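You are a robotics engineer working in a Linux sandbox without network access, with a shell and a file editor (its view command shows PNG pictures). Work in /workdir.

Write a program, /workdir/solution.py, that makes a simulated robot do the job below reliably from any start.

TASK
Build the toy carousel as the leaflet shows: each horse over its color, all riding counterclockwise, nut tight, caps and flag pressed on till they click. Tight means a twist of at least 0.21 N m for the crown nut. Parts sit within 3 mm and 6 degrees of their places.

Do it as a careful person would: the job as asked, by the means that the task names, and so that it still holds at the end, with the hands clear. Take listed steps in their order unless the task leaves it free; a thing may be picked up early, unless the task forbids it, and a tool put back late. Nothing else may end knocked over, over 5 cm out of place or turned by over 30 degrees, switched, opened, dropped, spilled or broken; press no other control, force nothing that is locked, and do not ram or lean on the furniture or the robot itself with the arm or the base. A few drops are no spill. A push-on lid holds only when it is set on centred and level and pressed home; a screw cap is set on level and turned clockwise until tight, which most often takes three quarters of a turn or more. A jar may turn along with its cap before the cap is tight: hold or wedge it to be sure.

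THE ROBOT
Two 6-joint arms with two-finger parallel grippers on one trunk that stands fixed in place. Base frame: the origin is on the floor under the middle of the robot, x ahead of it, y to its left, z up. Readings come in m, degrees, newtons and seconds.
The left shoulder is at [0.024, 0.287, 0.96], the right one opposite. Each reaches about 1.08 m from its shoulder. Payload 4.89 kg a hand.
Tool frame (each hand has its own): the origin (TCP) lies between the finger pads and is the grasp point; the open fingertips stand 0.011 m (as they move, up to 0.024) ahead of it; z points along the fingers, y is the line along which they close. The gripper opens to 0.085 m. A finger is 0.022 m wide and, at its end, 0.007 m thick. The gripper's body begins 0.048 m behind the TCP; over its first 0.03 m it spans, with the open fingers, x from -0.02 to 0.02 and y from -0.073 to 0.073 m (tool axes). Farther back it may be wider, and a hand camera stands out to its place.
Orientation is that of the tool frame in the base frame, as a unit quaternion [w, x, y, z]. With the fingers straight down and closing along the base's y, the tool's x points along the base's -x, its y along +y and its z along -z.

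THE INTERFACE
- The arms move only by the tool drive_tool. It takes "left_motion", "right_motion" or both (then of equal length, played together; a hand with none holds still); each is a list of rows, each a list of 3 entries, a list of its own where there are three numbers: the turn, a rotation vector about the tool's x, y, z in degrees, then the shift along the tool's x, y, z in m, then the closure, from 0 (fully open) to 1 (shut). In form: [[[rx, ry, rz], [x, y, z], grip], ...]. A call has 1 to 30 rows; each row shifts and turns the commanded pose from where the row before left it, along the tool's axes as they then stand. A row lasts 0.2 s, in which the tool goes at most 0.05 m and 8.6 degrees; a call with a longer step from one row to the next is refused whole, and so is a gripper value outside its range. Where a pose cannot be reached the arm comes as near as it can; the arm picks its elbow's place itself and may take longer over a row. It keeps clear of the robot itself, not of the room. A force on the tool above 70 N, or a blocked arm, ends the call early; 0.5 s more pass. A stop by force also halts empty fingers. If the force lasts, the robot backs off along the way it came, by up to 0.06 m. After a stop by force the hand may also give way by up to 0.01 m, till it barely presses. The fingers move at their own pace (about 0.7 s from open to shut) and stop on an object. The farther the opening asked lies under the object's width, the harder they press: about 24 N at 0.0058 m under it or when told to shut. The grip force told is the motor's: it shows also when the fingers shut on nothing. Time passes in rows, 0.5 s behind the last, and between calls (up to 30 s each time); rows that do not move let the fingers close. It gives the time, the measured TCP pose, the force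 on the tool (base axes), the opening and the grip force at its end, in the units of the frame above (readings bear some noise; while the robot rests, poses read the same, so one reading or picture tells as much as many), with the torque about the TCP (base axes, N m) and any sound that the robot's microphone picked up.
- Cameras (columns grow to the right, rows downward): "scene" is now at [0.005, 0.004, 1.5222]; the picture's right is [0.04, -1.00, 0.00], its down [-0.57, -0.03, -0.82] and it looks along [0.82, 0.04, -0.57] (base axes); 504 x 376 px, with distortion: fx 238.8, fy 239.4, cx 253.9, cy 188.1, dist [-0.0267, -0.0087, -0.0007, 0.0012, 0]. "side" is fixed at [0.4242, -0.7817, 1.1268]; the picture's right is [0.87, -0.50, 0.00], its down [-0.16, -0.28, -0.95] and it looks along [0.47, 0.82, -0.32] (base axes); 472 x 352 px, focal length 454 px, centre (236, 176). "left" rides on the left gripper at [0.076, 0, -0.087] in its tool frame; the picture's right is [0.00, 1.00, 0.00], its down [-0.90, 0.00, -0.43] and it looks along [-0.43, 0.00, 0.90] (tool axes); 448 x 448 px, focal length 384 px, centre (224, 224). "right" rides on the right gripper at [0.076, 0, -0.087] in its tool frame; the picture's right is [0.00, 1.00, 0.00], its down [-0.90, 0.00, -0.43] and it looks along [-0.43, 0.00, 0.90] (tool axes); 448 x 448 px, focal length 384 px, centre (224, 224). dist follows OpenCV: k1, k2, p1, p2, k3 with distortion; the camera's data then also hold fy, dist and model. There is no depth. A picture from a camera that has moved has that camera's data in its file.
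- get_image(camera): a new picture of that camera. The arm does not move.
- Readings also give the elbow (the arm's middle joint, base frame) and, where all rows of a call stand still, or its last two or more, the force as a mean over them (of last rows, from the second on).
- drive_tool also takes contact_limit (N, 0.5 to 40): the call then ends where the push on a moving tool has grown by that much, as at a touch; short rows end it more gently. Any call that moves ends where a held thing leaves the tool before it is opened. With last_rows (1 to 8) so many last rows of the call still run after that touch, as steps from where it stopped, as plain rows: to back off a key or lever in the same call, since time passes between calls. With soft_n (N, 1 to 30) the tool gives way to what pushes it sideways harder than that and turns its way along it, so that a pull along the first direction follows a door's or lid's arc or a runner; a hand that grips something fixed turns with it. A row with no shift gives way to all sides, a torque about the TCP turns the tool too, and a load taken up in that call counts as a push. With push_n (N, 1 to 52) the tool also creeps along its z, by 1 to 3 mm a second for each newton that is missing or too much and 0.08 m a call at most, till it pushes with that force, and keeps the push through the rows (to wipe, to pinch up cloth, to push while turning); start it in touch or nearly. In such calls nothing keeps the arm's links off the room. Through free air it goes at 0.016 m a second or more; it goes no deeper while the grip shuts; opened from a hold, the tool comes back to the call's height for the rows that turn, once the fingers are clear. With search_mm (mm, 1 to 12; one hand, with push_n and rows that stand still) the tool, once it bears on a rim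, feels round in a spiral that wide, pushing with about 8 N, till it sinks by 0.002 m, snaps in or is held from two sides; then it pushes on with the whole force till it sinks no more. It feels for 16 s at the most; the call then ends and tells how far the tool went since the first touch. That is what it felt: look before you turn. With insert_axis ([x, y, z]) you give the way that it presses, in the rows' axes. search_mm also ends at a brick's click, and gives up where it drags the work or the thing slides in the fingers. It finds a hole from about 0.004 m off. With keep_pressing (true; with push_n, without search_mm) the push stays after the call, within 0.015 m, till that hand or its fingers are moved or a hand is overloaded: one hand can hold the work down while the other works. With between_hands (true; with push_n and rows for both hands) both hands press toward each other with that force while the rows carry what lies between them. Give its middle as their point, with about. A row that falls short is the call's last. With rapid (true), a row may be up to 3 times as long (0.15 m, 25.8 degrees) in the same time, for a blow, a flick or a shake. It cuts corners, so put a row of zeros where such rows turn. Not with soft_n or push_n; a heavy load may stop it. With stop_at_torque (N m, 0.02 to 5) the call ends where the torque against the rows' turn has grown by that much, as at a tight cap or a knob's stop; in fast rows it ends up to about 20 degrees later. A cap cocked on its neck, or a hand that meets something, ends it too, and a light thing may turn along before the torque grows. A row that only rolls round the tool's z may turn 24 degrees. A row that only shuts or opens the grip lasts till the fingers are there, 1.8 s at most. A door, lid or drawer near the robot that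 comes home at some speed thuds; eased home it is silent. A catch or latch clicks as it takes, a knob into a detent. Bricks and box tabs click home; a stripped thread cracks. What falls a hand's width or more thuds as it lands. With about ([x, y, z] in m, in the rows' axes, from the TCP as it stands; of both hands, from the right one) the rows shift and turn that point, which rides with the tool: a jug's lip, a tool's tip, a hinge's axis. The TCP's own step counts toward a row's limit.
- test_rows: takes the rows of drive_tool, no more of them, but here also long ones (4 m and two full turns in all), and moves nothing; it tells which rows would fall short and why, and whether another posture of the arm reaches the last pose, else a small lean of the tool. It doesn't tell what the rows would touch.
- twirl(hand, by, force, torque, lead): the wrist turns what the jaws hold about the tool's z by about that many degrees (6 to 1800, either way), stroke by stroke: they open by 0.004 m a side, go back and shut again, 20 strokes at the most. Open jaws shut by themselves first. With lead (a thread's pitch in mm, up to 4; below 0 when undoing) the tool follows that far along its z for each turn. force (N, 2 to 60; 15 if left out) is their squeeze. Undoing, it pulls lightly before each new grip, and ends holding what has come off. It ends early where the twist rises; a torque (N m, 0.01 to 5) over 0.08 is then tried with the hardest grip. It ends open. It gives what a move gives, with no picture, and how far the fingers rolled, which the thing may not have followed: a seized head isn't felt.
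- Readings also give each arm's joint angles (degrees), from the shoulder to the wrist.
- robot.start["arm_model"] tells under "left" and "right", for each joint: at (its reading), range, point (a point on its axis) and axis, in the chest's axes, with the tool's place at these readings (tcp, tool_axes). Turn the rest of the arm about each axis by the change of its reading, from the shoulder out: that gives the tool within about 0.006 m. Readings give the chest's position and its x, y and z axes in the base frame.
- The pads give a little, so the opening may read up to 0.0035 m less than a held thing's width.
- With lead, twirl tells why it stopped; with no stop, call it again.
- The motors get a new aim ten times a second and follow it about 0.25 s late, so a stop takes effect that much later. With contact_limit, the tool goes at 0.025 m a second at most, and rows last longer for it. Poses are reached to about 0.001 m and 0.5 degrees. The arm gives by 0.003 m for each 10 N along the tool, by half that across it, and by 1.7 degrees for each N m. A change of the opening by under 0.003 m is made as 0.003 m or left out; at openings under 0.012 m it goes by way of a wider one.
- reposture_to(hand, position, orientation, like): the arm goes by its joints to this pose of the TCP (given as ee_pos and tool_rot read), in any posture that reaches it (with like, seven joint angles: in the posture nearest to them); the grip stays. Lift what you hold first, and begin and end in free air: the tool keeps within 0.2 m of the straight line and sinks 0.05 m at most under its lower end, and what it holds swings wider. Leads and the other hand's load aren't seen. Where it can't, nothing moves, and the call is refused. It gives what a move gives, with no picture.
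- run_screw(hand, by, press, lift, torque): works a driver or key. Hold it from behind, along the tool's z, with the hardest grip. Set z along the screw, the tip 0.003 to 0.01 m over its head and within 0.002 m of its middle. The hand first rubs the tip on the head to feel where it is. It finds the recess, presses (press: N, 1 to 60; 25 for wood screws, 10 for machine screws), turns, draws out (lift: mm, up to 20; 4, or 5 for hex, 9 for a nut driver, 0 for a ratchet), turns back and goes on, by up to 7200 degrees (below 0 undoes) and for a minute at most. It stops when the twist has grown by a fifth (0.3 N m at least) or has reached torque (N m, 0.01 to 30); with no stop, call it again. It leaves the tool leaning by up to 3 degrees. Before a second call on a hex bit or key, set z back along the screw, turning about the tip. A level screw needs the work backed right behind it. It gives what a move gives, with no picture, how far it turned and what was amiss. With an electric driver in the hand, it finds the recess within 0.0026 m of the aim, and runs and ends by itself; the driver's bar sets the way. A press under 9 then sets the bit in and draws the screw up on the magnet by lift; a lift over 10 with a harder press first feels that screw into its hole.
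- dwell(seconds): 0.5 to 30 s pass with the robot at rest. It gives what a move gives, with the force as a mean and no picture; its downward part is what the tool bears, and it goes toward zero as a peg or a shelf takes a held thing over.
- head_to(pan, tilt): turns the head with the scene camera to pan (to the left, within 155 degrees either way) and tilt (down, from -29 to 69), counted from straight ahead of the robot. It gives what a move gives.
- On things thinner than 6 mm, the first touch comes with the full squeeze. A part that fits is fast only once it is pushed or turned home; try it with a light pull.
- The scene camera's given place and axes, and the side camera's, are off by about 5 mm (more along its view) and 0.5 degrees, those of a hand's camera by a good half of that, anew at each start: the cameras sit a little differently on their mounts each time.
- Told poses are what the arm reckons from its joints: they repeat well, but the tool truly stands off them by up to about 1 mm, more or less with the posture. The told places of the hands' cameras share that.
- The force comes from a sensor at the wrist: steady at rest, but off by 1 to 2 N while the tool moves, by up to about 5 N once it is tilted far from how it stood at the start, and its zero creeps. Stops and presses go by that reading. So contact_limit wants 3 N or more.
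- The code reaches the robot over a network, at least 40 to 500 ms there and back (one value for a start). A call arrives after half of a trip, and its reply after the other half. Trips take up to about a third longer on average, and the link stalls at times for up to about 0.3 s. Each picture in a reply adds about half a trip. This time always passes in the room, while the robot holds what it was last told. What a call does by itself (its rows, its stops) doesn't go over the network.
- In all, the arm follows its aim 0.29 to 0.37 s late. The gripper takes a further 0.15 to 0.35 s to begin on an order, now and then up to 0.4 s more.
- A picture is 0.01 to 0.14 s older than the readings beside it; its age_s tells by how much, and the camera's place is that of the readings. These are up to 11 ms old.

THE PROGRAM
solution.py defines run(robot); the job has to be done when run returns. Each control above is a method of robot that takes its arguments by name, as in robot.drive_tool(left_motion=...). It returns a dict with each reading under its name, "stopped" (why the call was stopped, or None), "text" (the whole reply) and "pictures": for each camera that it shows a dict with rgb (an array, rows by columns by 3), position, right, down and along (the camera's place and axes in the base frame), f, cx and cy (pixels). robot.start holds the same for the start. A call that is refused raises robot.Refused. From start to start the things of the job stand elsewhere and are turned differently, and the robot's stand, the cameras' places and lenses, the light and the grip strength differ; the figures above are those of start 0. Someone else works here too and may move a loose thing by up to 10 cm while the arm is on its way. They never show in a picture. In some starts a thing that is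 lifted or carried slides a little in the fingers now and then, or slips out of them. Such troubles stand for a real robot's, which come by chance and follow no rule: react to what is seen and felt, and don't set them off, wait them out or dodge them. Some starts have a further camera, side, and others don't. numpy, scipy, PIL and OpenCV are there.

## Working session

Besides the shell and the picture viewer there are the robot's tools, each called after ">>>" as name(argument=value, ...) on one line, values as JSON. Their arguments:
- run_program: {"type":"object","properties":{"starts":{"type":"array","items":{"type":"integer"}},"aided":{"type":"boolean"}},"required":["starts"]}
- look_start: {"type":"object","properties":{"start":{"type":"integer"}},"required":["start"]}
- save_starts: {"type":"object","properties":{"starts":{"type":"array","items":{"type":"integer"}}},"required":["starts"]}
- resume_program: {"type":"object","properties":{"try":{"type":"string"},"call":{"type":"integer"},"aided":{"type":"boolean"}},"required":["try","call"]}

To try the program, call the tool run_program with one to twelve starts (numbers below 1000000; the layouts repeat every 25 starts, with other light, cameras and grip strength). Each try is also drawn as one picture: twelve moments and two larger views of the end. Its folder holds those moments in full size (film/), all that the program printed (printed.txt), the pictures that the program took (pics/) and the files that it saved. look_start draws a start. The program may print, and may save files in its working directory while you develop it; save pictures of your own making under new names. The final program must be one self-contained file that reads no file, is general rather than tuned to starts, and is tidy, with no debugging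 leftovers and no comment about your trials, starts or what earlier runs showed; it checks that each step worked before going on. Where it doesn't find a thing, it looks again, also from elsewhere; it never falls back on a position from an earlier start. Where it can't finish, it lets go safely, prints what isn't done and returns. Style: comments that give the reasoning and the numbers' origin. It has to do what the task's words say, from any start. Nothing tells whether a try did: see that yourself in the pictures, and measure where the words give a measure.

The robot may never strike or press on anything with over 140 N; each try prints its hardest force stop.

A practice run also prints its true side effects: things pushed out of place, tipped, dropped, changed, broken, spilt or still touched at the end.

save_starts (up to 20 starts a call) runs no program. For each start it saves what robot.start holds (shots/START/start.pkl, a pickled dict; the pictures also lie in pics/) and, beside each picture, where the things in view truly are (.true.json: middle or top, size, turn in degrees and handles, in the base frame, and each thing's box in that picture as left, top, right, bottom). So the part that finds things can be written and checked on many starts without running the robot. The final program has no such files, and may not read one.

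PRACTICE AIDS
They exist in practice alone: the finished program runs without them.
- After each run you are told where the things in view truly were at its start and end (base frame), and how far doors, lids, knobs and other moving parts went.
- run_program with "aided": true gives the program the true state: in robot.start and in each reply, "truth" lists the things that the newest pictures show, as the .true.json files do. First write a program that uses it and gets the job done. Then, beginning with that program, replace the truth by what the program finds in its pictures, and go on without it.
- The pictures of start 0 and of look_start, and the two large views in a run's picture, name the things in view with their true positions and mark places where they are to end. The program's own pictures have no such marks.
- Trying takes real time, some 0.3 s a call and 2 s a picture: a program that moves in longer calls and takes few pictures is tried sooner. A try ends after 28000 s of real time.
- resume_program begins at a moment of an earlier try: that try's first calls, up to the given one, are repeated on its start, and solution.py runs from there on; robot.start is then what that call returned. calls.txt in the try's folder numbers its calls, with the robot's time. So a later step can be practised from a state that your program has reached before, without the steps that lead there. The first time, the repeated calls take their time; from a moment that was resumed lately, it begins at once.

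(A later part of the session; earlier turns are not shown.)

```bash
cd /workdir; cat src/c_arm.py src/d_sight.py
```

```text
# ---------------------------------------------------------------------------------------
# The arms.
# ---------------------------------------------------------------------------------------

WIDE_OPEN = 85 * MM
ROW_SHIFT, ROW_TURN = 0.045, 8.0    # a little under what one row of drive_tool may do
CAMERA_PLACE = np.array([76, 0, -87]) * MM


def fingertip(opening):
    """How far the tips stand ahead of the TCP: the pads swing on links 57.2 mm long, and
    the tips go from 11 mm (open) to 24 mm (shut)."""
    return np.sqrt((57.2 * MM) ** 2 - (opening / 2 - 4.7 * MM) ** 2) - 33 * MM + max(
        0.0, opening - 34 * MM) * 0.02 - 0.2 * MM


def hand_balls(opening):
    """Balls that cover fingers, links, body and camera (tool frame; measured in pictures
    that one hand took of the other). The pads are 22 x 37.5 x 7.5 mm."""
    h, t = opening / 2 / MM, fingertip(opening) / MM
    heel, knuckle = (h + 20, t - 49), (52 + min(h, 20) * 0.35, -62 - h * 0.6)
    finger = np.vstack(
        [chain((x, h + 3.75, t - 3.75), (x, h + 3.75, t - 34), 3.75, 5) for x in (-7.5, 0, 7.5)]
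        + [chain((0, h + 7, t - 13), (0, h + 7, t - 33), 7, 3)]
        + [chain((x, h + 12, t - 40), (x, *heel), 7.5, 2) for x in (-6, 6)]
        + [chain((x, *heel), (x, *knuckle), 8, 4)[1:] for x in (-6, 6)]
        + [chain((x, h + 8, t - 44), (x, 12.7, -77), 6.5, 5) for x in (-13, 13)]
        + [[(0, 10, -66, 18), (0, 24, -82, 21)]])
    body = [chain((0, 0, -110), (0, 0, -260), 40, 6),
            [(-38, 0, -102, 23), (81, 0, -100, 21), (55, 0, -114, 16)]]
    return np.vstack([finger, finger * (1, -1, 1, 1), *body]) * MM


def finger_shape(opening):
    """What the fingers hide from their own camera, a little oversize except at the pads."""
    h, t = opening / 2 / MM, fingertip(opening) / MM
    solids = []
    for s in (-1, 1):
        solids.append(box((-11, 11), sorted((s * h, s * (h + 9))), (t - 39, t + 0.5), 'finger'))
        for x, inner, outer, front, back in (
                (9, h + 5, h + 16, t - 5, t - 36), (14, h + 4, h + 30, t - 33, t - 60),
                (21, h + 0.5, h + 16, t - 36, t - 60), (21, min(h, 6), 76, -48, -70)):
            solids.append(box((-x, x), sorted((s * inner, s * outer)), (back, front), 'finger'))
    return Shape(solids)


class Arm:
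    """One arm: its kinematics, and its motions as lists of tool poses."""

    def __init__(self, robot, name):
        self.robot, self.name, self.reading = robot, name, robot.start
        self.side = 1 if name == 'right' else -1
        model = robot.start['arm_model'][name]
        joint, axis = np.array(model['point']), np.array(model['axis'])
        self.base = joint[0] + robot.start['chest position']
        self.limits = np.delete(model['range'], 2, axis=0)
        link = np.diff(np.vstack([joint, model['tcp']]), axis=0)
        self.upper, self.fore = norm(np.cross(link[2:4], axis[1]))
        self.offset = abs((joint[5] - joint[0]) @ axis[1])
        self.wrist = abs(link[5] @ axis[5])
        self.hand = norm(np.cross(link[5] + link[6], axis[5]))
        self.aim = self.measured()    # rows count from the commanded pose, so it is kept here
        self.opening = min(self.read('gripper_width'), WIDE_OPEN)
        self.load = None              # the part in the fingers,
        self.grasp = None             # and its pose in the tool frame

    def read(self, what):
        return np.array(self.reading[f'{self.name}_{what}'])

    def measured(self):
        turn = Rotation.from_quat(np.roll(self.read('tool_rot'), -1))
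        return pose(turn.as_rotvec(degrees=True), self.read('ee_pos'))

    def joints(self, T):
        """The six joint angles for tool poses, elbow up; the elbow's is nan out of reach."""
        x, z = T[..., :3, 0], T[..., :3, 2]
        wrist = T[..., :3, 3] - self.hand * z - self.base
        with np.errstate(invalid='ignore'):
            swing = (np.arctan2(wrist[..., 1], wrist[..., 0])
                     - self.side * np.arcsin(self.offset / norm(wrist[..., :2])))
            ahead = np.stack([np.cos(swing), np.sin(swing), 0 * swing], -1)
            across = np.cross(UP, ahead)
            link = unit(np.cross(z, across))
            end = wrist - self.wrist * link
            u, v = (end * ahead).sum(-1), end[..., 2]
            elbow = np.arccos((u * u + v * v - self.upper ** 2 - self.fore ** 2)
                              / (2 * self.upper * self.fore))
        shoulder = np.arctan2(u, v) - np.arctan2(self.fore * np.sin(elbow),
                                                 self.upper + self.fore * np.cos(elbow))
        nod = shoulder + elbow + np.arctan2(link[..., 2], (link * ahead).sum(-1))
        sway = np.pi / 2 - self.side * np.arcsin(np.clip((z * across).sum(-1), -1, 1))
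        roll = np.arctan2((np.cross(x, link) * z).sum(-1), -(link * x).sum(-1))
        return np.degrees(np.stack(
            [self.side * swing, shoulder, elbow, nod, sway, self.side * roll], -1))

    def posture(self, joints):
        """The tool poses for joint angles, and the middles of balls along the outer arm."""
        swing, shoulder, elbow, nod, sway, roll = np.moveaxis(np.radians(joints), -1, 0)[..., None]
        ahead = np.cos(swing) * (1, 0, 0) + np.sin(swing) * (0, self.side, 0)
        across = np.cross(UP, ahead)
        fore = np.sin(shoulder + elbow) * ahead + np.cos(shoulder + elbow) * UP
        end = self.base + self.upper * (np.sin(shoulder) * ahead + np.cos(shoulder) * UP)
        end = end + self.fore * fore
        link = np.cos(nod - shoulder - elbow) * ahead + np.sin(nod - shoulder - elbow) * UP
        z = np.sin(sway) * np.cross(across, link) + self.side * np.cos(sway) * across
        x = -np.cos(roll) * link - self.side * np.sin(roll) * np.cross(z, link)
        knee = end + self.side * self.offset * across
        wrist = knee + self.wrist * link
        T = pose(place=wrist + self.hand * z)
        T[..., :3, :3] = np.stack([x, np.cross(z, x), z], -1)
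        return T, np.stack([end - 0.16 * fore, end - 0.08 * fore, end, (end + knee) / 2, knee,
                            (knee + wrist) / 2, wrist], -2)

    def reaches(self, joints):
        """Within the ranges, the elbow not straight, the wrist away from its singular pose."""
        inside = (joints > self.limits[:, 0] + 4) & (joints < self.limits[:, 1] - 4)
        return inside.all(-1) & (joints[..., 2] > 9) & (abs(joints[..., 4] - 90) < 65)

    def play(self, poses=(), rest=2, **options):
        """Drive through the poses, then rest: the arm follows about 0.35 s late. Gives the
        reason of a stop, or None."""
        closure = float(np.clip(1 - self.opening / WIDE_OPEN, 0, 1))
        poses = [self.aim, *poses]
        poses += [poses[-1]] * rest
        steps = inv(poses[:-1]) @ np.array(poses[1:])
        rows = [[turn.tolist(), step[:3, 3].tolist(), closure]
                for turn, step in zip(turn_of(steps), steps)]
        calls = -(-len(rows) // 30)
        for chunk in np.array_split(np.arange(len(rows)), calls):
            self.reading = self.robot.drive_tool(
                **{self.name + '_motion': [rows[i] for i in chunk]}, **options)
            stop = self.reading['stopped']
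            if stop or 'out of reach' in self.reading['text']:
                self.aim = self.measured()
                return stop or 'out of reach'
            self.aim = poses[chunk[-1] + 1]
        return None

    def line(self, goal, step=ROW_SHIFT, start=None):
        """Poses on the straight way to goal."""
        start = self.aim if start is None else start
        turn, way = turn_of(inv(start) @ goal), goal[:3, 3] - start[:3, 3]
        count = int(max(norm(way) / step, norm(turn) / ROW_TURN)) + 1
        s = np.arange(1, count + 1)[:, None] / count
        return list(moved(start @ pose(s * turn), s * way))

    def sweep(self, first, last):
        """Joint angles on the straight way between two postures, a row apart. Going by the
        joints keeps the way within reach and never winds the wrist past its stops."""
        T = self.posture(np.linspace(first, last, 21))[0]
        steps = inv(T[:-1]) @ T[1:]
        pace = max(norm(steps[:, :3, 3]).max() / ROW_SHIFT, norm(turn_of(steps)).max() / ROW_TURN)
        return np.linspace(first, last, int(20 * pace) + 2)[1:]

    def set_opening(self, opening):
        """A row that only moves the fingers lasts till they are there."""
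        self.opening = opening
        self.play(rest=1)

    def heard(self, *sounds):
        lines = [s for s in self.reading['text'].split('\n') if 'heard' in s]
        return any(sound in s for s in lines for sound in sounds)


# ---------------------------------------------------------------------------------------
# Seeing: the hand cameras' pictures are compared with the parts' shapes.
# ---------------------------------------------------------------------------------------

# Colours are taken as logarithms of their ratio to the table's, which cancels a camera's
# cast. Each has: red less green, blue less green, the spread of that away from grey and
# across, and the least and most brightness. Shine and blur make a colour paler.
PALETTE = {
    'table': (0.00, 0.00, 0.030, 0.030, -1.0, 0.35),
    'white': (0.09, 0.05, 0.040, 0.045, -0.8, 0.60),
    'wood': (0.30, -0.27, 0.080, 0.045, -0.9, 0.30),
    'yellow': (0.30, -0.90, 0.270, 0.120, -1.6, 0.50),
    'red': (0.98, 0.04, 0.270, 0.110, -1.6, 0.35),
    'pink': (0.54, 0.32, 0.140, 0.070, -1.3, 0.50),
    'blue': (-0.35, 0.61, 0.220, 0.090, -1.6, 0.35),
    'green': (-0.62, -0.36, 0.230, 0.080, -1.6, 0.20),
    'dark': (0.22, -0.08, 0.220, 0.180, -4.0, -0.65),
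}
GREY = np.array([0.08, 0.07])
SHOWS_AS = {'': ('table',), 'gold': ('yellow',), 'cream': ('white',), 'brown': ('dark',),
            'finger': ('dark',), 'stripes': ('red', 'white'), **{c: (c,) for c in PALETTE}}


def shows_as(colours):
    """For each of the kit's colours, a row that marks its entries of the palette."""
    names, index = np.unique(colours, return_inverse=True)
    rows = [[c in SHOWS_AS[name] for c in PALETTE] for name in names]
    return np.array(rows, np.float32).reshape(-1, len(PALETTE))[index]


def nudged(T, step, pivot):
    """T turned by step[:3] (degrees) about the pivot, and shifted by step[3:] (mm)."""
    return pose(step[:3], pivot + step[3:] * MM) @ moved(T, -pivot)


def freedom(turn, place, axes=np.eye(3)):
    """How far a pose may be off: turns (degrees) and shifts (mm) along the given axes."""
    return np.kron(np.eye(2), axes) * np.r_[turn, place]


def solve(misses, x, scale, weight):
    """Gauss-Newton steps that make misses(x) (pixels) small. Those far over scale count
    little, and x is in units of its own uncertainty, so zero is its best prior guess."""
    for _ in range(4):
        miss = misses(x)
        slope = np.array([misses(x + step) - miss for step in np.eye(len(x)) * 1e-3]) / 1e-3
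        trust = weight / (1 + (miss / scale) ** 2) / scale ** 2
        x = x - np.linalg.solve(slope * trust @ slope.T + np.eye(len(x)), slope * trust @ miss + x)
    return x


class Eye:
    """A hand's camera: where it is told to sit on the tool, how far it truly is off that,
    and in which colour it shows the table."""

    def __init__(self):
        self.error, self.table_colour = shift(), None
        self.mount, self.count = np.zeros((4, 4)), 0

    def note(self, tool, camera):
        """The tool's readings are noisier than the camera's, so the mount is a mean."""
        self.count += 1
        self.mount += (inv(tool) @ camera - self.mount) / self.count
        self.mount[:3, :3] = Rotation.from_matrix(self.mount[:3, :3]).as_matrix()

    def learn_table(self, rgb):
        """In a picture from over the table, its hue is the commonest among the bright ones."""
        rgb = cv2.GaussianBlur(rgb, (0, 0), 1.5).reshape(-1, 3)
        rgb = rgb[rgb.max(1) > 70]
        hue = np.log((rgb[:, ::2] + 6) / (rgb[:, 1:2] + 6))
        counts, steps, _ = np.histogram2d(*hue.T, bins=100, range=[(-0.5, 0.5)] * 2)
        peak = np.unravel_index(cv2.GaussianBlur(counts, (0, 0), 1).argmax(), counts.shape)
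        self.table_colour = rgb[norm(hue - steps[list(peak)] - 0.005) < 0.03].mean(0)


class View:
    """A picture from a hand's camera."""

    def __init__(self, picture, eye, opening):
        self.eye, self.rgb = eye, np.asarray(picture['rgb'], np.float32)
        self.focal = picture['f']
        self.centre = np.array([picture['cx'], picture['cy']]) - 0.5   # to pixel middles
        self.size = np.array(self.rgb.shape[1::-1])
        axes = np.transpose([picture['right'], picture['down'], picture['along']])
        self.told = pose(Rotation.from_matrix(axes).as_rotvec(degrees=True), picture['position'])
        self.fingers = finger_shape(opening)

    @property
    def camera(self):
        return self.told @ self.eye.error

    @property
    def tool(self):
        return self.told @ inv(self.eye.mount)

    @cached_property
    def odds(self):
        """For each pixel, how likely it is to show each colour of the palette."""
        q = np.log((cv2.GaussianBlur(self.rgb, (0, 0), 0.7) + 6) / (self.eye.table_colour + 6))
        hue, light = q[..., ::2] - q[..., 1:2], q.max(-1)
        odds = []
        for u, v, along, across, least, most in PALETTE.values():
            way, off = unit((u, v) - GREY), hue - (u, v)
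            miss = ((off @ way / along) ** 2 + (off @ (-way[1], way[0]) / across) ** 2
                    + ((light - np.clip(light, least, most)) / 0.08) ** 2)
            odds.append((1 + miss / 8) ** -5 / (along * across) ** 0.5)
        odds = np.stack(odds, -1)
        return (odds / (odds.sum(-1, keepdims=True) + 1e-3)).astype(np.float32)

    def project(self, points, camera=None):
        camera = self.camera if camera is None else camera
        seen = (points - camera[:3, 3]) @ camera[:3, :3]
        return seen[..., :2] / np.maximum(seen[..., 2:], 1e-3) * self.focal + self.centre

    def rays(self, pixels):
        flat = (pixels - self.centre) / self.focal
        return unit(np.concatenate([flat, np.ones_like(flat[..., :1])], -1)) @ self.camera[:3, :3].T

    def on_level(self, pixels, height):
        """Where the pixels' rays come down to that height."""
        rays, start = self.rays(pixels), self.camera[:3, 3]
        return start + rays * (height - start[2]) / np.minimum(rays[..., 2:], -1e-3)

    def inside(self, pixels, margin=0):
        return ((pixels >= margin) & (pixels <= self.size - 1 - margin)).all(-1)

    def sample(self, image, pixels):
        """The image's values at pixels (n x m x 2)."""
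        return np.stack([cv2.remap(np.ascontiguousarray(image[..., k]), pixels.astype(np.float32),
                                   None, cv2.INTER_LINEAR, borderMode=cv2.BORDER_REPLICATE)
                         for k in range(image.shape[-1])], -1)

    def trace(self, pixels, bodies):
        """The colours that the pixels should show of the bodies, given as (shape, pose), and
        the distances to them."""
        rays, start = self.rays(pixels.reshape(-1, 2)), self.camera[:3, 3]
        colour, distance = np.full(len(rays), '', 'U8'), np.full(len(rays), np.inf)
        for shape, T in bodies:
            eye, local = (start - T[:3, 3]) @ T[:3, :3], rays @ T[:3, :3]
            to_middle = shape.middle - eye
            near = np.flatnonzero(to_middle @ to_middle - (local @ to_middle) ** 2
                                  < shape.radius ** 2)
            if len(near):
                far = np.hstack([solid.hits(eye, local[near]) for solid in shape.solids])
                nearer = far.min(1) < distance[near]
                near, far = near[nearer], far[nearer]
                distance[near], colour[near] = far.min(1), np.array(shape.colours)[far.argmin(1)]
        return colour.reshape(pixels.shape[:-1]), distance.reshape(pixels.shape[:-1])


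class Outline:
    """The edges of a shape at the pose T that should show in a view, and where each truly
    lies within reach (pixels) of there."""

    def __init__(self, view, shape, T, others, reach):
        self.view = view
        eye = put(inv(T), view.camera[None, :3, 3])[0]
        spacing = max(3.5 * norm(eye - shape.middle) / view.focal, shape.radius / 35)
        points, ways = map(np.vstack, zip(*[s.edges(eye, spacing) for s in shape.solids]))
        pixels = view.project(put(T, points))
        normals = unit(view.project(put(T, points + ways * 1e-4)) - pixels)[:, ::-1] * (1, -1)
        # An edge counts if it parts two colours, each 2.5 pixels wide, with nothing before it.
        probes = pixels[:, None] + np.array([-2.5, -0.4, 0.4, 2.5])[:, None] * normals[:, None]
        own, depth = view.trace(probes, [(shape, T)])
        behind, beyond = view.trace(probes, [*others, (view.fingers, view.tool)])
        colour, distance = np.where(depth < beyond, own, behind), norm(points - eye)
        real = ((own[:, 1] != own[:, 2]) & (colour[:, 0] == colour[:, 1])
                & (colour[:, 2] == colour[:, 3]) & (depth[:, 1:3].min(1) > distance - 6 * MM))
        sides = shows_as(colour[:, 1]), shows_as(colour[:, 2])
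        real &= (sides[0] * sides[1]).sum(1) == 0
        keep = real & (beyond.min(1) > distance - 3 * MM) & view.inside(pixels, 4)
        self.share = keep.sum() / max(real.sum(), 1)
        self.points, self.normals, self.expected = points[keep], normals[keep], pixels[keep]
        self.found, self.ground = self.expected, 0.0
        self.contrast = self.clear = np.zeros(keep.sum())
        if keep.any():
            self.measure([side[keep] for side in sides], depth[keep, 1:3] < np.inf, reach)

    def measure(self, sides, own, reach):
        """Along each normal, the place where the one colour gives way to the other; then,
        close by, the steepest change, which blur doesn't shift."""
        steps = np.arange(-2 * int(reach + 4), 2 * int(reach + 4) + 1) / 2
        line = self.expected[:, None] + steps[:, None] * self.normals[:, None]
        odds, rgb = self.view.sample(self.view.odds, line), self.view.sample(self.view.rgb, line)
        # The part's own colour is sure; what lies behind it may be unknown.
        weights = (own + 0.4) / (own + 0.4).sum(1, keepdims=True)
        lead = np.einsum('nsc,nc->ns', odds, sides[0] * weights[:, :1] - sides[1] * weights[:, 1:])
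        # A hole shows by being darker than its rim, also in the hand's deep shadow.
        lead += 0.6 * np.log(rgb.max(-1) + 6) * (sides[1] - sides[0])[:, -1:]
        drop = -gaussian_filter1d(lead, 3.0, axis=1, order=1, mode='nearest') * 3.0 * 2.507
        rows = np.arange(len(drop))
        at = np.argmax(drop * (abs(steps) <= reach) * (1 - 0.3 * abs(steps) / reach), axis=1)
        at = np.clip(at, 5, len(steps) - 6)
        change = unit(rgb[rows, at + 5] - rgb[rows, at - 5])
        slope = gaussian_filter1d(np.einsum('nsc,nc->ns', rgb, change), 1.6, axis=1, order=1)
        peak = np.argmax(slope * (abs(steps - steps[at][:, None]) <= 2), axis=1)
        peak = np.clip(peak, 1, len(steps) - 2)
        a, b, c = (slope[rows, peak + k] for k in (-1, 0, 1))
        offset = steps[peak] + np.clip((a - c) / np.minimum(a - 2 * b + c, -1e-6), -1, 1) / 4
        self.found = self.expected + offset[:, None] * self.normals
        self.contrast = np.minimum(drop[rows, at], 1)
        self.clear = np.clip(self.contrast / 0.25 - 0.6, 0, 1)
        # How much of the table that should lie round the part is there.
        bare = np.r_[odds[sides[0][:, 0] > 0, 0, 0], odds[sides[1][:, 0] > 0, -1, 0]]
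        self.ground = (bare.sum() + 2) / (len(bare) + 2)

    def misses(self, T, camera=None):
        pixels = self.view.project(put(T, self.points), camera)
        return ((pixels - self.found) * self.normals).sum(1)

    def weights(self):
        """Neighbouring edge points err alike: together they count as 25 at the most."""
        return self.clear * min(1, 25 / max(self.clear.sum(), 1))

    def support(self, T):
        """The share of the edges that lie where the pose T puts them, and a finer measure,
        of places and colours, to choose between poses by."""
        miss, count = self.misses(T), max(len(self.points), 12)
        return (np.clip(2.5 - abs(miss), 0, 1) @ self.clear / count,
                1 / (1 + miss ** 2) @ self.contrast / count)


class Fit:
    """A shape's pose, drawn onto its edges in a view, from the guess T and within free."""

    def __init__(self, view, shape, T, others, free, reach=10, pivot=None):
        pivot = put(T, shape.middle[None])[0] if pivot is None else pivot
        x, self.pose = np.zeros(free.shape[1]), T
        for wide in [r for r in (24, 16, 10, 6, 4, 2.5, 2.5) if r <= reach]:
            outline = Outline(view, shape, self.pose, others, wide)
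            x = solve(lambda x: outline.misses(nudged(T, free @ x, pivot)), x,
                      max(wide / 4, 0.5), outline.weights())
            self.pose = nudged(T, free @ x, pivot)
        self.support, self.agreement = outline.support(self.pose)
        self.share, self.ground = outline.share, outline.ground


# The ways in which each kind of part lies still, as turns from upright; the usual one first.
UPRIGHT, LYING, INVERTED = (0, 0, 0), (0, 90, 0), (0, 180, 0)
RESTS = {
    'deck': [pose(UPRIGHT)], 'rack': [pose(UPRIGHT)], 'canopy': [pose(UPRIGHT)],
    'column': [pose(UPRIGHT), pose(LYING)],
    'pole': [pose(LYING)],
    'horse': [pose(UPRIGHT), pose((90, 0, 0)), pose((-90, 0, 0))],
    'cap': [pose(UPRIGHT), pose(LYING), pose(INVERTED)],
    'nut': [pose(UPRIGHT), pose(LYING)],
    'flag': [*(pose(LYING) @ spin(a) for a in (80, -80, 130, -130, 180)), pose(UPRIGHT)],
}


def set_down(shape, T, place):
    """The shape, turned as T is, with its middle over place and its lowest point on it."""
    T = moved(T, -T[:3, 3])
    return moved(T, place - np.r_[put(T, shape.middle[None])[0, :2], put(T, shape.corners)[:, 2].min()])


def slack(part, T, place=4.0, height=0.0):
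    """What is uncertain in the pose T of a part that lies still."""
    if part.kind == 'pole' and lean(T) < 20:
        return freedom((1.5, 1.5, 0), (place / 2, place / 2, height))
    free = freedom((0, 0, 8), (place, place, height))
    if part.kind in ('flag', 'pole') and lean(T) > 20:
        free[:3, 0], free[:3, 1] = 20 * T[:3, 2], 1.5 * np.cross(T[:3, 2], UP)
    return free


def pixel_grid(low, high, step):
    return np.stack(np.meshgrid(*(np.arange(a, b, step) for a, b in zip(low, high))), -1)


def stray_blobs(view, part, others, level):
    """The middles of patches in the part's colour that nothing known accounts for and that
    are big enough, largest first."""
    own = shows_as([part.colour])[0]
    mask = (view.odds @ own)[::2, ::2] > 0.55
    pixels = np.argwhere(mask)[:, ::-1] * 2.0
    for off in ((0, 0), (3, 3), (3, -3), (-3, 3), (-3, -3)):
        colour, _ = view.trace(pixels + off, [*others, (view.fingers, view.tool)])
        pixels = pixels[(colour != 'finger') & (shows_as(colour) @ own == 0)]
    mask = np.zeros(mask.shape, np.uint8)
    mask[tuple((pixels.T[::-1] / 2).astype(int))] = 1
    mask = cv2.morphologyEx(mask, cv2.MORPH_OPEN, np.ones((2, 2), np.uint8))
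    _, _, stats, middles = cv2.connectedComponentsWithStats(mask)
    middles, area = middles[1:] * 2, stats[1:, 4] * 4
    size = part.shape.radius * view.focal / norm(view.on_level(middles, level) - view.camera[:3, 3])
    fits = (area > 0.04 * size ** 2) & (area < 6 * size ** 2) & (size > 7)
    return middles[fits][np.argsort(-area[fits])]


def guesses(view, part, others, blob, level, rests):
    """Poses on that level near a blob, the likeliest first. Each way to lie and each heading
    is drawn once and slid over the picture, to where its colours explain the most."""
    shape = part.shape
    distance = norm(view.on_level(blob, level + shape.heart[2]) - view.camera[:3, 3])
    radius = 1.2 * shape.radius * view.focal / distance
    step = max(radius / 22, 1)
    reach = round(radius / step) * step
    wide = pixel_grid(blob - 1.6 * reach, blob + 1.6 * reach, step)
    inner = pixel_grid(blob - reach, blob + reach, step)
    colour, depth = view.trace(wide, [*others, (view.fingers, view.tool)])
    odds = view.sample(view.odds, wide)
    known = (odds * shows_as(colour.ravel()).reshape(odds.shape)).sum(-1)
    seen = view.inside(wide) & (depth > distance - shape.radius / 2)
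    gains = {c: np.float32(seen * (odds @ shows_as([c])[0] - known)) for c in set(shape.colours)}
    found = []
    for rest in rests:
        alike = shape.is_round and abs(rest[2, 2]) > 0.9 and part.kind != 'deck'
        for heading in [0] if alike else range(0, 360, 15):
            T = set_down(shape, spin(heading) @ rest, np.zeros(3))
            heart = put(T, shape.heart[None])[0]
            height = level + heart[2]
            T = moved(T, view.on_level(blob, height) - heart)
            drawn, _ = view.trace(inner, [(shape, T)])
            score = sum(cv2.matchTemplate(gain, np.float32(drawn == c), cv2.TM_CCORR)
                        for c, gain in gains.items())
            by = wide[np.unravel_index(score.argmax(), score.shape)] - inner[0, 0]
            T = moved(T, view.on_level(blob + by, height) - view.on_level(blob, height))
            found.append((score.max() / max((drawn != '').sum(), 1), score.max(), T))
    found.sort(key=lambda f: -f[1])
    return [T for filled, _, T in found[:6] if filled > 0.25]


def search(view, part, others, level, rests, height=0.0):
    """The part's fit in a view, wherever it lies on that level; None if it doesn't show."""
    for blob in stray_blobs(view, part, others, level)[:6]:
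        fits = [Fit(view, part.shape, T, others, slack(part, T, 4 + height, height),
                    16 if height else 6) for T in guesses(view, part, others, blob, level, rests)]
        fits = [f for f in fits if f.support > 0.55 and f.share > 0.5 and f.ground > 0.45]
        if fits:
            return max(fits, key=lambda f: f.agreement)
    return None


def calibrate(eye, views, T):
    """Finds the camera's error on its mount, and the deck's pose (guess: T), that agree with
    views from several sides. Gives that pose and the support in the worst view. The mount
    is said to be off by about 3 mm and 0.3 degrees."""
    def error(x):
        return pose(x[:3] * 0.3, x[3:6] * 3 * MM)

    def deck(x):
        return nudged(T, np.r_[0, 0, x[6] * 5, x[7:] * 10], T[:3, 3])

    def misses(x):
        return np.concatenate([o.misses(deck(x), o.view.told @ error(x)) for o in outlines])

    x = np.r_[turn_of(eye.error) / 0.3, eye.error[:3, 3] / (3 * MM), np.zeros(4)]
    for reach in (16, 10, 6, 4, 2.5, 2.5):
        outlines = [Outline(view, DECK, deck(x), [], reach) for view in views]
        x = solve(misses, x, max(reach / 4, 0.5), np.concatenate([o.weights() for o in outlines]))
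        eye.error = error(x)
    return deck(x), min(o.support(deck(x))[0] for o in outlines)
```

```bash
cd /workdir; cat src/e_plan.py; cat dev/e6.py; cat tmp/dat.py tmp/lay.py
```

```text
# ---------------------------------------------------------------------------------------
# Planning: which hand takes a part how, and by which way it goes.
# ---------------------------------------------------------------------------------------

# Where the pads may meet each kind of part (mm): the point, the part's width there, the
# turn of the closing line about the bore, and how far the tips may go past the point.
# A horse is taken by its flanks; by chest and tail only when it lies on its side.
HOLDS = {
    'column': [((0, 0, 94), 38, 0, (10,))],
    'pole': [((0, 0, 97), 7.8, 0, (9, 5))],
    'horse': [((0, 0, 30), 16, 0, (8,)), ((-2, 0, 15), 60, 90, (8, 4))],
    'cap': [((0, 0, 7.5), 17.5, 0, (5, 3.5, 2))],
    'canopy': [((0, 0, 52), 30, 0, (5, 3))],
    'nut': [((0, 0, 7.5), 28, 0, (5, 3.5, 2))],
    'flag': [((0, 0, 9), 21, 0, (6, 4, 2.5))],
    'deck': [((0, 0, 75), 7.8, 0, (10,))],
}
ROOM = 14 * MM          # the fingers go down this much wider than the part,
RELEASE = 9 * MM        # and let go by this much
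STEEPEST = 56           # degrees from straight down; beyond it the wrist nears the table
HEADINGS = np.arange(0, 360, 10.0)


class Move:
    """One carry: the arm, its tool pose at the pick, and the part's pose afterwards."""

    def __init__(self, cost, arm, pick, width, to):
        self.cost, self.arm, self.pick, self.width, self.to = cost, arm, pick, width, to


def grasps(kind):
    """Yields, for each hold and each pitch about the closing line, the part's width and
    tool poses in the part's frame with their costs, the fullest contact first."""
    for point, width, turn, depths in HOLDS[kind]:
        for angle in np.arange(-175, 181, 7.5) + 2.5:
            ways = sorted((abs(x) / 12 + (depths[0] - d) / 4 + turn / 90, x, d)
                          for x in (0, -3, 3, -6, 6) for d in depths)
            cost, x, depth = np.array(ways).T
            on_pad = np.c_[x * MM, 0 * x, fingertip(width * MM) - depth * MM]
            yield width * MM, tool_at(np.array(point) * MM, turn, angle) @ pose(place=-on_pad), cost


def level_spins(T, part, turn):
    """Turns about the bore by which a part at T can be taken with a level closing line."""
    if part.kind == 'horse':
        return np.array([0.0, 180.0])
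    if abs(T[2, 2]) > 0.9:
        return HEADINGS
    return bearing(T[2, :2]) - turn + np.array([0.0, 180.0])


class Planner:
    def __init__(self, arms, parts):
        self.arms, self.parts = arms, parts
        self.table = None       # the height of its top
        self.outline = None     # its outline, as far as it was seen

    def posts(self, *without):
        held = [arm.load for arm in self.arms]
        return np.vstack([np.zeros((0, 4))] + [
            p.posts() for p in self.parts if p.pose is not None and p not in (*without, *held)])

    def gaps(self, arm, joints, balls, posts):
        """The least gap to things and to the table, for each posture."""
        T, links = arm.posture(joints)
        centres = np.concatenate([put(T, balls[:, :3]), links], -2)
        radii = np.r_[balls[:, 3], np.full(links.shape[-2], 0.07)]
        return clearance(centres, radii, posts), (centres[..., 2] - radii).min(-1) - self.table

    def rate(self, arm, T, openings, posts, rise=0.0):
        """The cost of tool poses: inf where the arm can't stand there or rise from there."""
        joints, above = arm.joints(T), arm.joints(moved(T, rise * UP))
        tilt = 180 - lean(T)
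        # The other arm waits beyond 0.45 m on its own side, and a wall may be near.
        wrist = -arm.side * (T[:, 1, 3] - arm.hand * T[:, 1, 2])
        fine = (arm.reaches(joints) & arm.reaches(above) & (tilt < STEEPEST)
                & (abs(joints[:, 5] - above[:, 5]) < 90) & (wrist > -0.28) & (wrist < 0.72))
        cost = np.full(len(T), np.inf)
        if fine.any():
            balls = np.vstack([hand_balls(w) for w in openings])
            gap, floor = self.gaps(arm, joints[fine], balls, posts)
            elbow = np.minimum(joints[fine, 2], above[fine, 2] + 5)
            # A camera on the upper side of a leaning hand sees little past the held part.
            cost[fine] = np.where(
                (gap > 1.5 * MM) & (floor > 1.2 * MM),
                (tilt[fine] / 35) ** 2 + 2 * np.maximum(T[fine, 2, 0], 0)
                + (np.maximum(32 - elbow, 0) / 14) ** 2 + (np.maximum(9 - gap / MM, 0) / 4) ** 2
                + (joints[fine, 5] / 200) ** 2 + np.maximum(-wrist[fine], 0) * 3, np.inf)
        return cost

    def carry(self, part, start, to, rise, arms=None):
        """The best way to take a part from the pose start to the pose to in one grasp.
        rise is how far above its new place it has to come in."""
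        others = self.posts(part)
        ghost = Part(part.kind, part.shape, part.colour)
        ghost.pose = start
        around = np.vstack([others, ghost.posts()])
        best = None
        for width, holds, costs in grasps(part.kind):
            turn = bearing(holds[0, :2, 1]) - 90
            picks = start @ spin(level_spins(start, part, turn))
            places = to @ spin(level_spins(to, part, turn))
            pads = hand_balls(width)[:15]
            for one, other in ([(slice(k, k + 1),) * 2 for k in (0, 1)] if part.kind == 'horse'
                               else [(a, b) for a in halves(picks) for b in halves(places)]):
                ends = np.array([picks[one][0], places[other][0]])[:, None] @ holds
                if lean(ends).min() < 180 - STEEPEST or abs(ends[..., 2, 1]).max() > 0.15:
                    continue
                # The pads must stay off the table; small parts may be let go 3 mm high.
                low = (put(ends, pads[:, :3])[..., 2] - pads[:, 3]).min(-1) - self.table
                fit = np.flatnonzero((low[0] > 1.8 * MM) & (low[1] > -1.2 * MM))
                if not len(fit):
                    continue
                hold, raised = holds[fit[0]], max(1.8 * MM - low[1, fit[0]], 0) * UP
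                for arm in arms or self.arms:
                    a = self.rate(arm, picks[one] @ hold, (width + ROOM,), around, 0.05)
                    if a.min() + costs[fit[0]] >= (best.cost if best else np.inf):
                        continue
                    b = self.rate(arm, moved(places[other], raised) @ hold,
                                  (width, width + RELEASE), others, rise)
                    cost = a.min() + 1.5 * b.min() + costs[fit[0]]
                    if cost < (best.cost if best else np.inf):
                        best = Move(cost, arm, picks[one][a.argmin()] @ hold, width,
                                    moved(to, raised))
        return best

    def climb(self, arm, T, height):
        """Postures that raise the tool: straight up as far as the arm reaches, and from
        there by the shoulder alone, which swings it up and a little back."""
        count = int(np.ceil(height / 0.03))
        joints = arm.joints(moved(np.repeat(T[None], count + 1, 0),
                                  np.linspace(0, height, count + 1)[:, None] * UP))
        for i in range(1, count + 1):
            if not arm.reaches(joints[i]) or abs(joints[i] - joints[i - 1]).max() > 30:
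                swing = np.degrees(height / count / (arm.upper + arm.fore))
                joints[i] = joints[i - 1] - swing * np.array([0, 1, 0, 1, 0, 0])
        return joints

    def route(self, arm, goal, opening):
        """Tool poses to goal: up, across and down, no higher than it takes to pass
        everything by 12 mm. What slips out of the fingers then doesn't fall far."""
        balls = [hand_balls(arm.opening), hand_balls(opening)]
        if arm.load:
            load = arm.load.shape.balls
            balls.append(np.c_[put(arm.grasp, load[:, :3]), load[:, 3]])
        balls, posts = np.vstack(balls), self.posts()
        if np.isnan(arm.joints(np.array([arm.aim, goal]))).any():
            raise Trouble('out of reach')
        heights = (0, 0.02, 0.045, 0.075, 0.11, 0.15, 0.2, 0.26)
        for first, last in sorted(((a, b) for a in heights for b in heights), key=sum):
            up, down = self.climb(arm, arm.aim, first), self.climb(arm, goal, last)[::-1]
            ends = self.gaps(arm, np.array([up[-1], down[0]]), balls, posts)
            if np.min(ends) < 12 * MM:
                continue
            across = arm.sweep(up[-1], down[0])
            way = np.linspace(up[-1], down[0], 3 * len(across) + 1)
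            if np.min(self.gaps(arm, way, balls, posts)) < 12 * MM:
                continue
            # A row of rest at each corner keeps the lagging arm from cutting it.
            poses = [arm.aim]
            for joints in [*up[1:], *up[1:][-1:], *across, *down[:-1][:1], *down[1:]]:
                poses += arm.line(arm.posture(joints)[0], start=poses[-1])
            return poses[1:]
        raise Trouble('no free way')


def halves(poses):
    """A lying part's two spins are grasps of different tilt; a standing one's are alike."""
    return [slice(None)] if len(poses) > 2 else [slice(0, 1), slice(1, 2)]

import pickle
CAM_ALONG=np.array([-0.4304,0,0.9026])
def viewpoint(target,dist,heading,tilt):
    T=tool_at((0,0,0),heading,tilt); R=T[:3,:3]
    return moved(T,np.array(target)-R@CAM_ALONG*dist-R@CAMERA_PLACE)
def run(robot):
    arms=[Arm(robot,'left'),Arm(robot,'right')]; L,R=arms
    log=[]; seen={}
    def note(t):
        for a in t or []: seen[(a['name'],tuple(a['centre']))]=a
    def pic(arm,tag,**kw):
        r=robot.get_image(camera=arm.name); p=dict(r['pictures'][arm.name]); p['png']=cv2.imencode('.png',p.pop('rgb')[:,:,::-1])[1]
        log.append(dict(tag=tag,arm=arm.name,pic=p,truth=r.get('truth'),tool=arm.measured(),aim=arm.aim,width=float(arm.read('gripper_width')),time=arm.reading['time_s'],**kw))
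        pickle.dump(log,open('log.pkl','wb')); return r.get('truth') or []
    truth=robot.start['truth']
    parts=[]; hc=iter(COLOURS); idx={}
    def tp(a): return moved(spin(a['yaw']),np.r_[a['centre'][:2],a['foot_top_z'][0]])
    for i,a in enumerate(truth):
        n=a['name']; P=tp(a)
        if 'deck' in n: p=Part('deck',DECK,'wood')
        elif 'column' in n: p=Part('column',COLUMN,'cream')
        elif 'canopy' in n: p=Part('canopy',CANOPY,'stripes')
        elif 'cap' in n: p=Part('cap',CAP,'red')
        elif 'pole' in n: p=Part('pole',POLE,'gold')
        elif 'horse' in n: c=next(hc); p=Part('horse',horse_shape(c),c,c+' horse'); P=P@shift(-0.001)
        else: continue
        p.pose=P; p.tn=n; parts.append(p)
    K=lambda k:[p for p in parts if p.kind==k]
    print({k:len(K(k)) for k in('deck','column','pole','horse','cap','canopy')})
    po=np.array([p.pose[:3,3] for p in K('pole')]); r=Part('rack',RACK,'wood'); d=po[np.argmax(po[:,1])]-po[np.argmin(po[:,1])]
    r.pose=moved(spin(bearing(d)),np.r_[po.mean(0)[:2],0.74]); parts.append(r)
    P=Planner(arms,parts); P.table=0.74; deck=K('deck')[0]
    def go(arm,T,opening=None):
        opening=arm.opening if opening is None else opening
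        way=P.route(arm,T,opening); arm.opening=opening; s=arm.play(way)
        if s: print('STOP',s,arm.reading['text'][-300:],arm.reading['time_s'])
        return s
    def park(arm): go(arm,tool_at((0.48,-0.52*arm.side,1.04)),WIDE_OPEN)
    def mine(p,t,near):
        c=[a for a in t if a['name']==p.tn]
        return min(c,key=lambda a:norm(np.array(a['centre'])-near)) if c else None
    park(R)
    for arm in arms:
        s=-arm.side
        for x,y,z,h,t in [(0.66,0.44,1.06,0,0),(0.66,0.14,1.06,0,0),(0.82,0.15,1.05,-10,8),(0.83,0.42,1.05,10,8)][:3+(s<0)]:
            go(arm,tool_at((x,s*y,z),h*s,t)); pic(arm,'survey')
        b=bearing(deck.pose[:3,3]-arm.base)
        for h,t in[(-80,0),(-45,25),(0,35),(45,25),(80,0),(0,0)]:
            for dist in(0.29,0.32,0.35):
                T=viewpoint(deck.pose[:3,3]+0.03*UP,dist,b+h,t)
                if np.isfinite(P.rate(arm,T[None],(0.085,),P.posts()+[0,0,0.01,0.01])[0]): go(arm,T); pic(arm,'deck'); break
            else: print('skip',arm.name,h,t)
        park(arm)
    last=None
    todo=K('column')+K('horse')[:3]+K('pole')[1:2]+K('cap')[:2]+K('canopy')
    for p in todo:
      for attempt in range(3):
        m=P.carry(p,p.pose,p.pose,0.05)
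        if m is None: print('no plan',p.name); break
        arm=m.arm
        if last not in(None,arm): park(last)
        last=arm
        def shifted(t):
            a=mine(p,t,p.middle())
            if a is None: return False
            n=tp(a)@shift(-0.001*(p.kind=='horse'))
            if norm(n[:2,3]-p.pose[:2,3])>0.003: print('MOVED',p.name,p.pose[:3,3].round(3),a,arm.reading['time_s']); p.pose=n; return True
        go(arm,moved(m.pick,0.06*UP),m.width+ROOM)
        if shifted(pic(arm,'pre',part=p.name)): robot.dwell(seconds=2); shifted(pic(arm,'pre',part=p.name)); continue
        arm.aim=arm.measured(); s=arm.play(arm.line(m.pick,0.015))
        if s: print('STOP',s)
        if shifted(pic(arm,'at',part=p.name)): arm.play(arm.line(moved(arm.aim,0.06*UP))); continue
        arm.set_opening(0); arm.load=p; arm.grasp=inv(arm.measured())@p.pose; at=arm.aim
        def report(tag):
            t=pic(arm,tag,part=p.name,grasp=arm.grasp); T=arm.measured()@arm.grasp; c=put(T,p.shape.middle[None])[0]; a=mine(p,t,c)
            e=None if a is None else ((np.array(a['centre'])-c)/MM).round(1)
            odd=a is None or norm(e)>2.5 or abs(a['tilt']-lean(T))>1.5
            print('ODD' if odd else '   ',p.name,tag,'t',arm.reading['time_s'],'w',arm.read('gripper_width'),'ff',arm.read('finger_force'),e,a and a['tilt'],round(lean(T),1),[l for l in arm.reading['text'].split('\n') if 'heard' in l])
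            return a
        report('closed')
        def lost(s):
            if not s and arm.read('gripper_width')>m.width-0.005: return False
            print('LOST',p.name,s,arm.reading['text']); robot.dwell(seconds=2); print([a for a in pic(arm,'lost',part=p.name) if a['name']==p.tn]); arm.load=None; c=arm.measured()[:3,3]; p.pose=None
            for h in(-40,0,40):
                try: go(arm,viewpoint((c[0],c[1],0.74),0.33,bearing(c-arm.base)+h,5),WIDE_OPEN); print([a for a in pic(arm,'lost',part=p.name) if a['name']==p.tn])
                except Trouble as e: print(e)
            return True
        s=arm.play(arm.line(moved(arm.aim,0.05*UP),0.025))
        if lost(s): break
        report('lifted')
        T=moved(at,np.r_[0.68-at[0,3],-0.1*arm.side-at[1,3],0.13]) if p.kind!='canopy' else moved(at,(-0.05,0,0.2))
        if lost(go(arm,T)): break
        report('carried')
        if lost(go(arm,moved(at,0.04*UP))): break
        a=report('back')
        s=arm.play(arm.line(moved(at,-0.001*UP),0.004),contact_limit=4); print('   set',s and 'contact',((arm.measured()[:3,3]-at[:3,3])/MM).round(1))
        arm.set_opening(m.width+RELEASE); arm.load=None
        arm.play(arm.line(moved(arm.aim,0.06*UP))); a=mine(p,pic(arm,'after',part=p.name),p.middle()); print('   after',a and (a['centre'],a['tilt']))
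        break
import pickle,sys,types,glob,time
sys.path.insert(0,'/workdir/tmp'); import lay
import numpy as np,cv2
SRC=sorted(glob.glob('/workdir/src/[a-y]_*.py'))
open('/workdir/tmp/all_src.py','w').write(''.join(open(f).read() for f in SRC))
exec(compile(open('/workdir/tmp/all_src.py').read(),'/workdir/tmp/all_src.py','exec'))
np.set_printoptions(precision=2,suppress=True,linewidth=170)
def load(s,run='009'):
    L=pickle.load(open(f'/workdir/runs/{run}_start{s}/log.pkl','rb'))
    eyes={h:Eye() for h in('left','right')}
    for e in L:
        p=e['pic']; p['rgb']=cv2.imdecode(p['png'],1)[:,:,::-1]; e['view']=v=View(p,eyes[e['arm']],e['width']); v.eye.note(e['tool'],v.told)
    for h in eyes:
        eyes[h].learn_table([e for e in L if e['arm']==h][1]['view'].rgb)
    return L,eyes
def montage(ims,cols,out='/workdir/tmp/a.png',scale=1,rot=True):
    ims=[np.clip(i,0,255).astype(np.uint8) for i in ims]; ims=[np.dstack([i]*3) if i.ndim==2 else i for i in ims]
    ims=[cv2.resize(i[::-1,::-1,::-1] if rot else i[:,:,::-1],None,fx=scale,fy=scale,interpolation=cv2.INTER_AREA if scale<1 else cv2.INTER_CUBIC) for i in ims]
    while len(ims)%cols: ims.append(np.zeros_like(ims[0]))
    cv2.imwrite(out,np.vstack([np.hstack(ims[i:i+cols]) for i in range(0,len(ims),cols)]))
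RGB=dict(table=(150,190,150),white=(255,255,255),wood=(190,140,80),yellow=(255,230,0),red=(220,0,0),pink=(255,120,200),blue=(0,60,255),green=(0,130,0),dark=(40,40,40))
def labelled(v):
    return v.odds@np.array([RGB[c] for c in PALETTE],float)+(1-v.odds.sum(-1))[...,None]*(0,255,255)
def drawn(v,shape,T,others=(),size=400,pad=14):
    o=Outline(v,shape,T,list(others),2.5); c=v.project(put(T,shape.corners)); lo,hi=np.maximum(c.min(0),0)-pad,np.minimum(c.max(0),447)+pad; m=(lo+hi)/2; k=size/(hi-lo).max()
    A=np.array([[k,0,size/2-k*m[0]],[0,k,size/2-k*m[1]]]); im=cv2.warpAffine(v.rgb,A,(size,size),flags=cv2.INTER_CUBIC).clip(0,255).astype(np.uint8)
    for p,f,w in zip(o.expected,o.found,o.clear):
        p=(p*k+A[:,2]); f=f*k+A[:,2]; good=w>0.5 and norm(p-f)<1.5*k
        cv2.circle(im,tuple((p*16).astype(int)),20,(0,255,255) if good else (255,0,255),-1,cv2.LINE_AA,4)
    return im
import pickle,json,types,numpy as np
def truth_of(s):
    seen={}
    for c in('scene','side','left','right'):
        try: t=json.load(open(f'/workdir/shots/{s}/pics/000_{c}.true.json'))
        except FileNotFoundError: continue
        if isinstance(t,dict): t=t.get('things',t)
        for a in t: seen.setdefault((a['name'],tuple(a['centre'])),a)
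    return list(seen.values())
def layout(G,s,T=None):
    T=T or truth_of(s); Part,spin,moved=G['Part'],G['spin'],G['moved']; parts=[]; hc=iter(G['COLOURS'])
    for a in T:
        n=a['name']; P=moved(spin(a['yaw']),np.r_[a['centre'][:2],a['foot_top_z'][0]])
        if 'deck' in n: p=Part('deck',G['DECK'],'wood')
        elif 'column' in n: p=Part('column',G['COLUMN'],'cream')
        elif 'canopy' in n: p=Part('canopy',G['CANOPY'],'stripes')
        elif 'cap' in n: p=Part('cap',G['CAP'],'red')
        elif 'pole' in n: p=Part('pole',G['POLE'],'gold')
        elif 'horse' in n: c=next(hc); p=Part('horse',G['horse_shape'](c),c,c+' horse'); P=P@G['shift'](-0.001)
        else: print('?',n); continue
        p.pose=P; parts.append(p)
    po=np.array([p.pose[:3,3] for p in parts if p.kind=='pole']); r=Part('rack',G['RACK'],'wood'); d=po[np.argmax(po[:,1])]-po[np.argmin(po[:,1])]
    r.pose=moved(spin(G['bearing'](d)),np.r_[po.mean(0)[:2],0.74]); parts.append(r)
    return parts
def robot(s): return types.SimpleNamespace(start=pickle.load(open(f'/workdir/shots/{s}/start.pkl','rb')))
```

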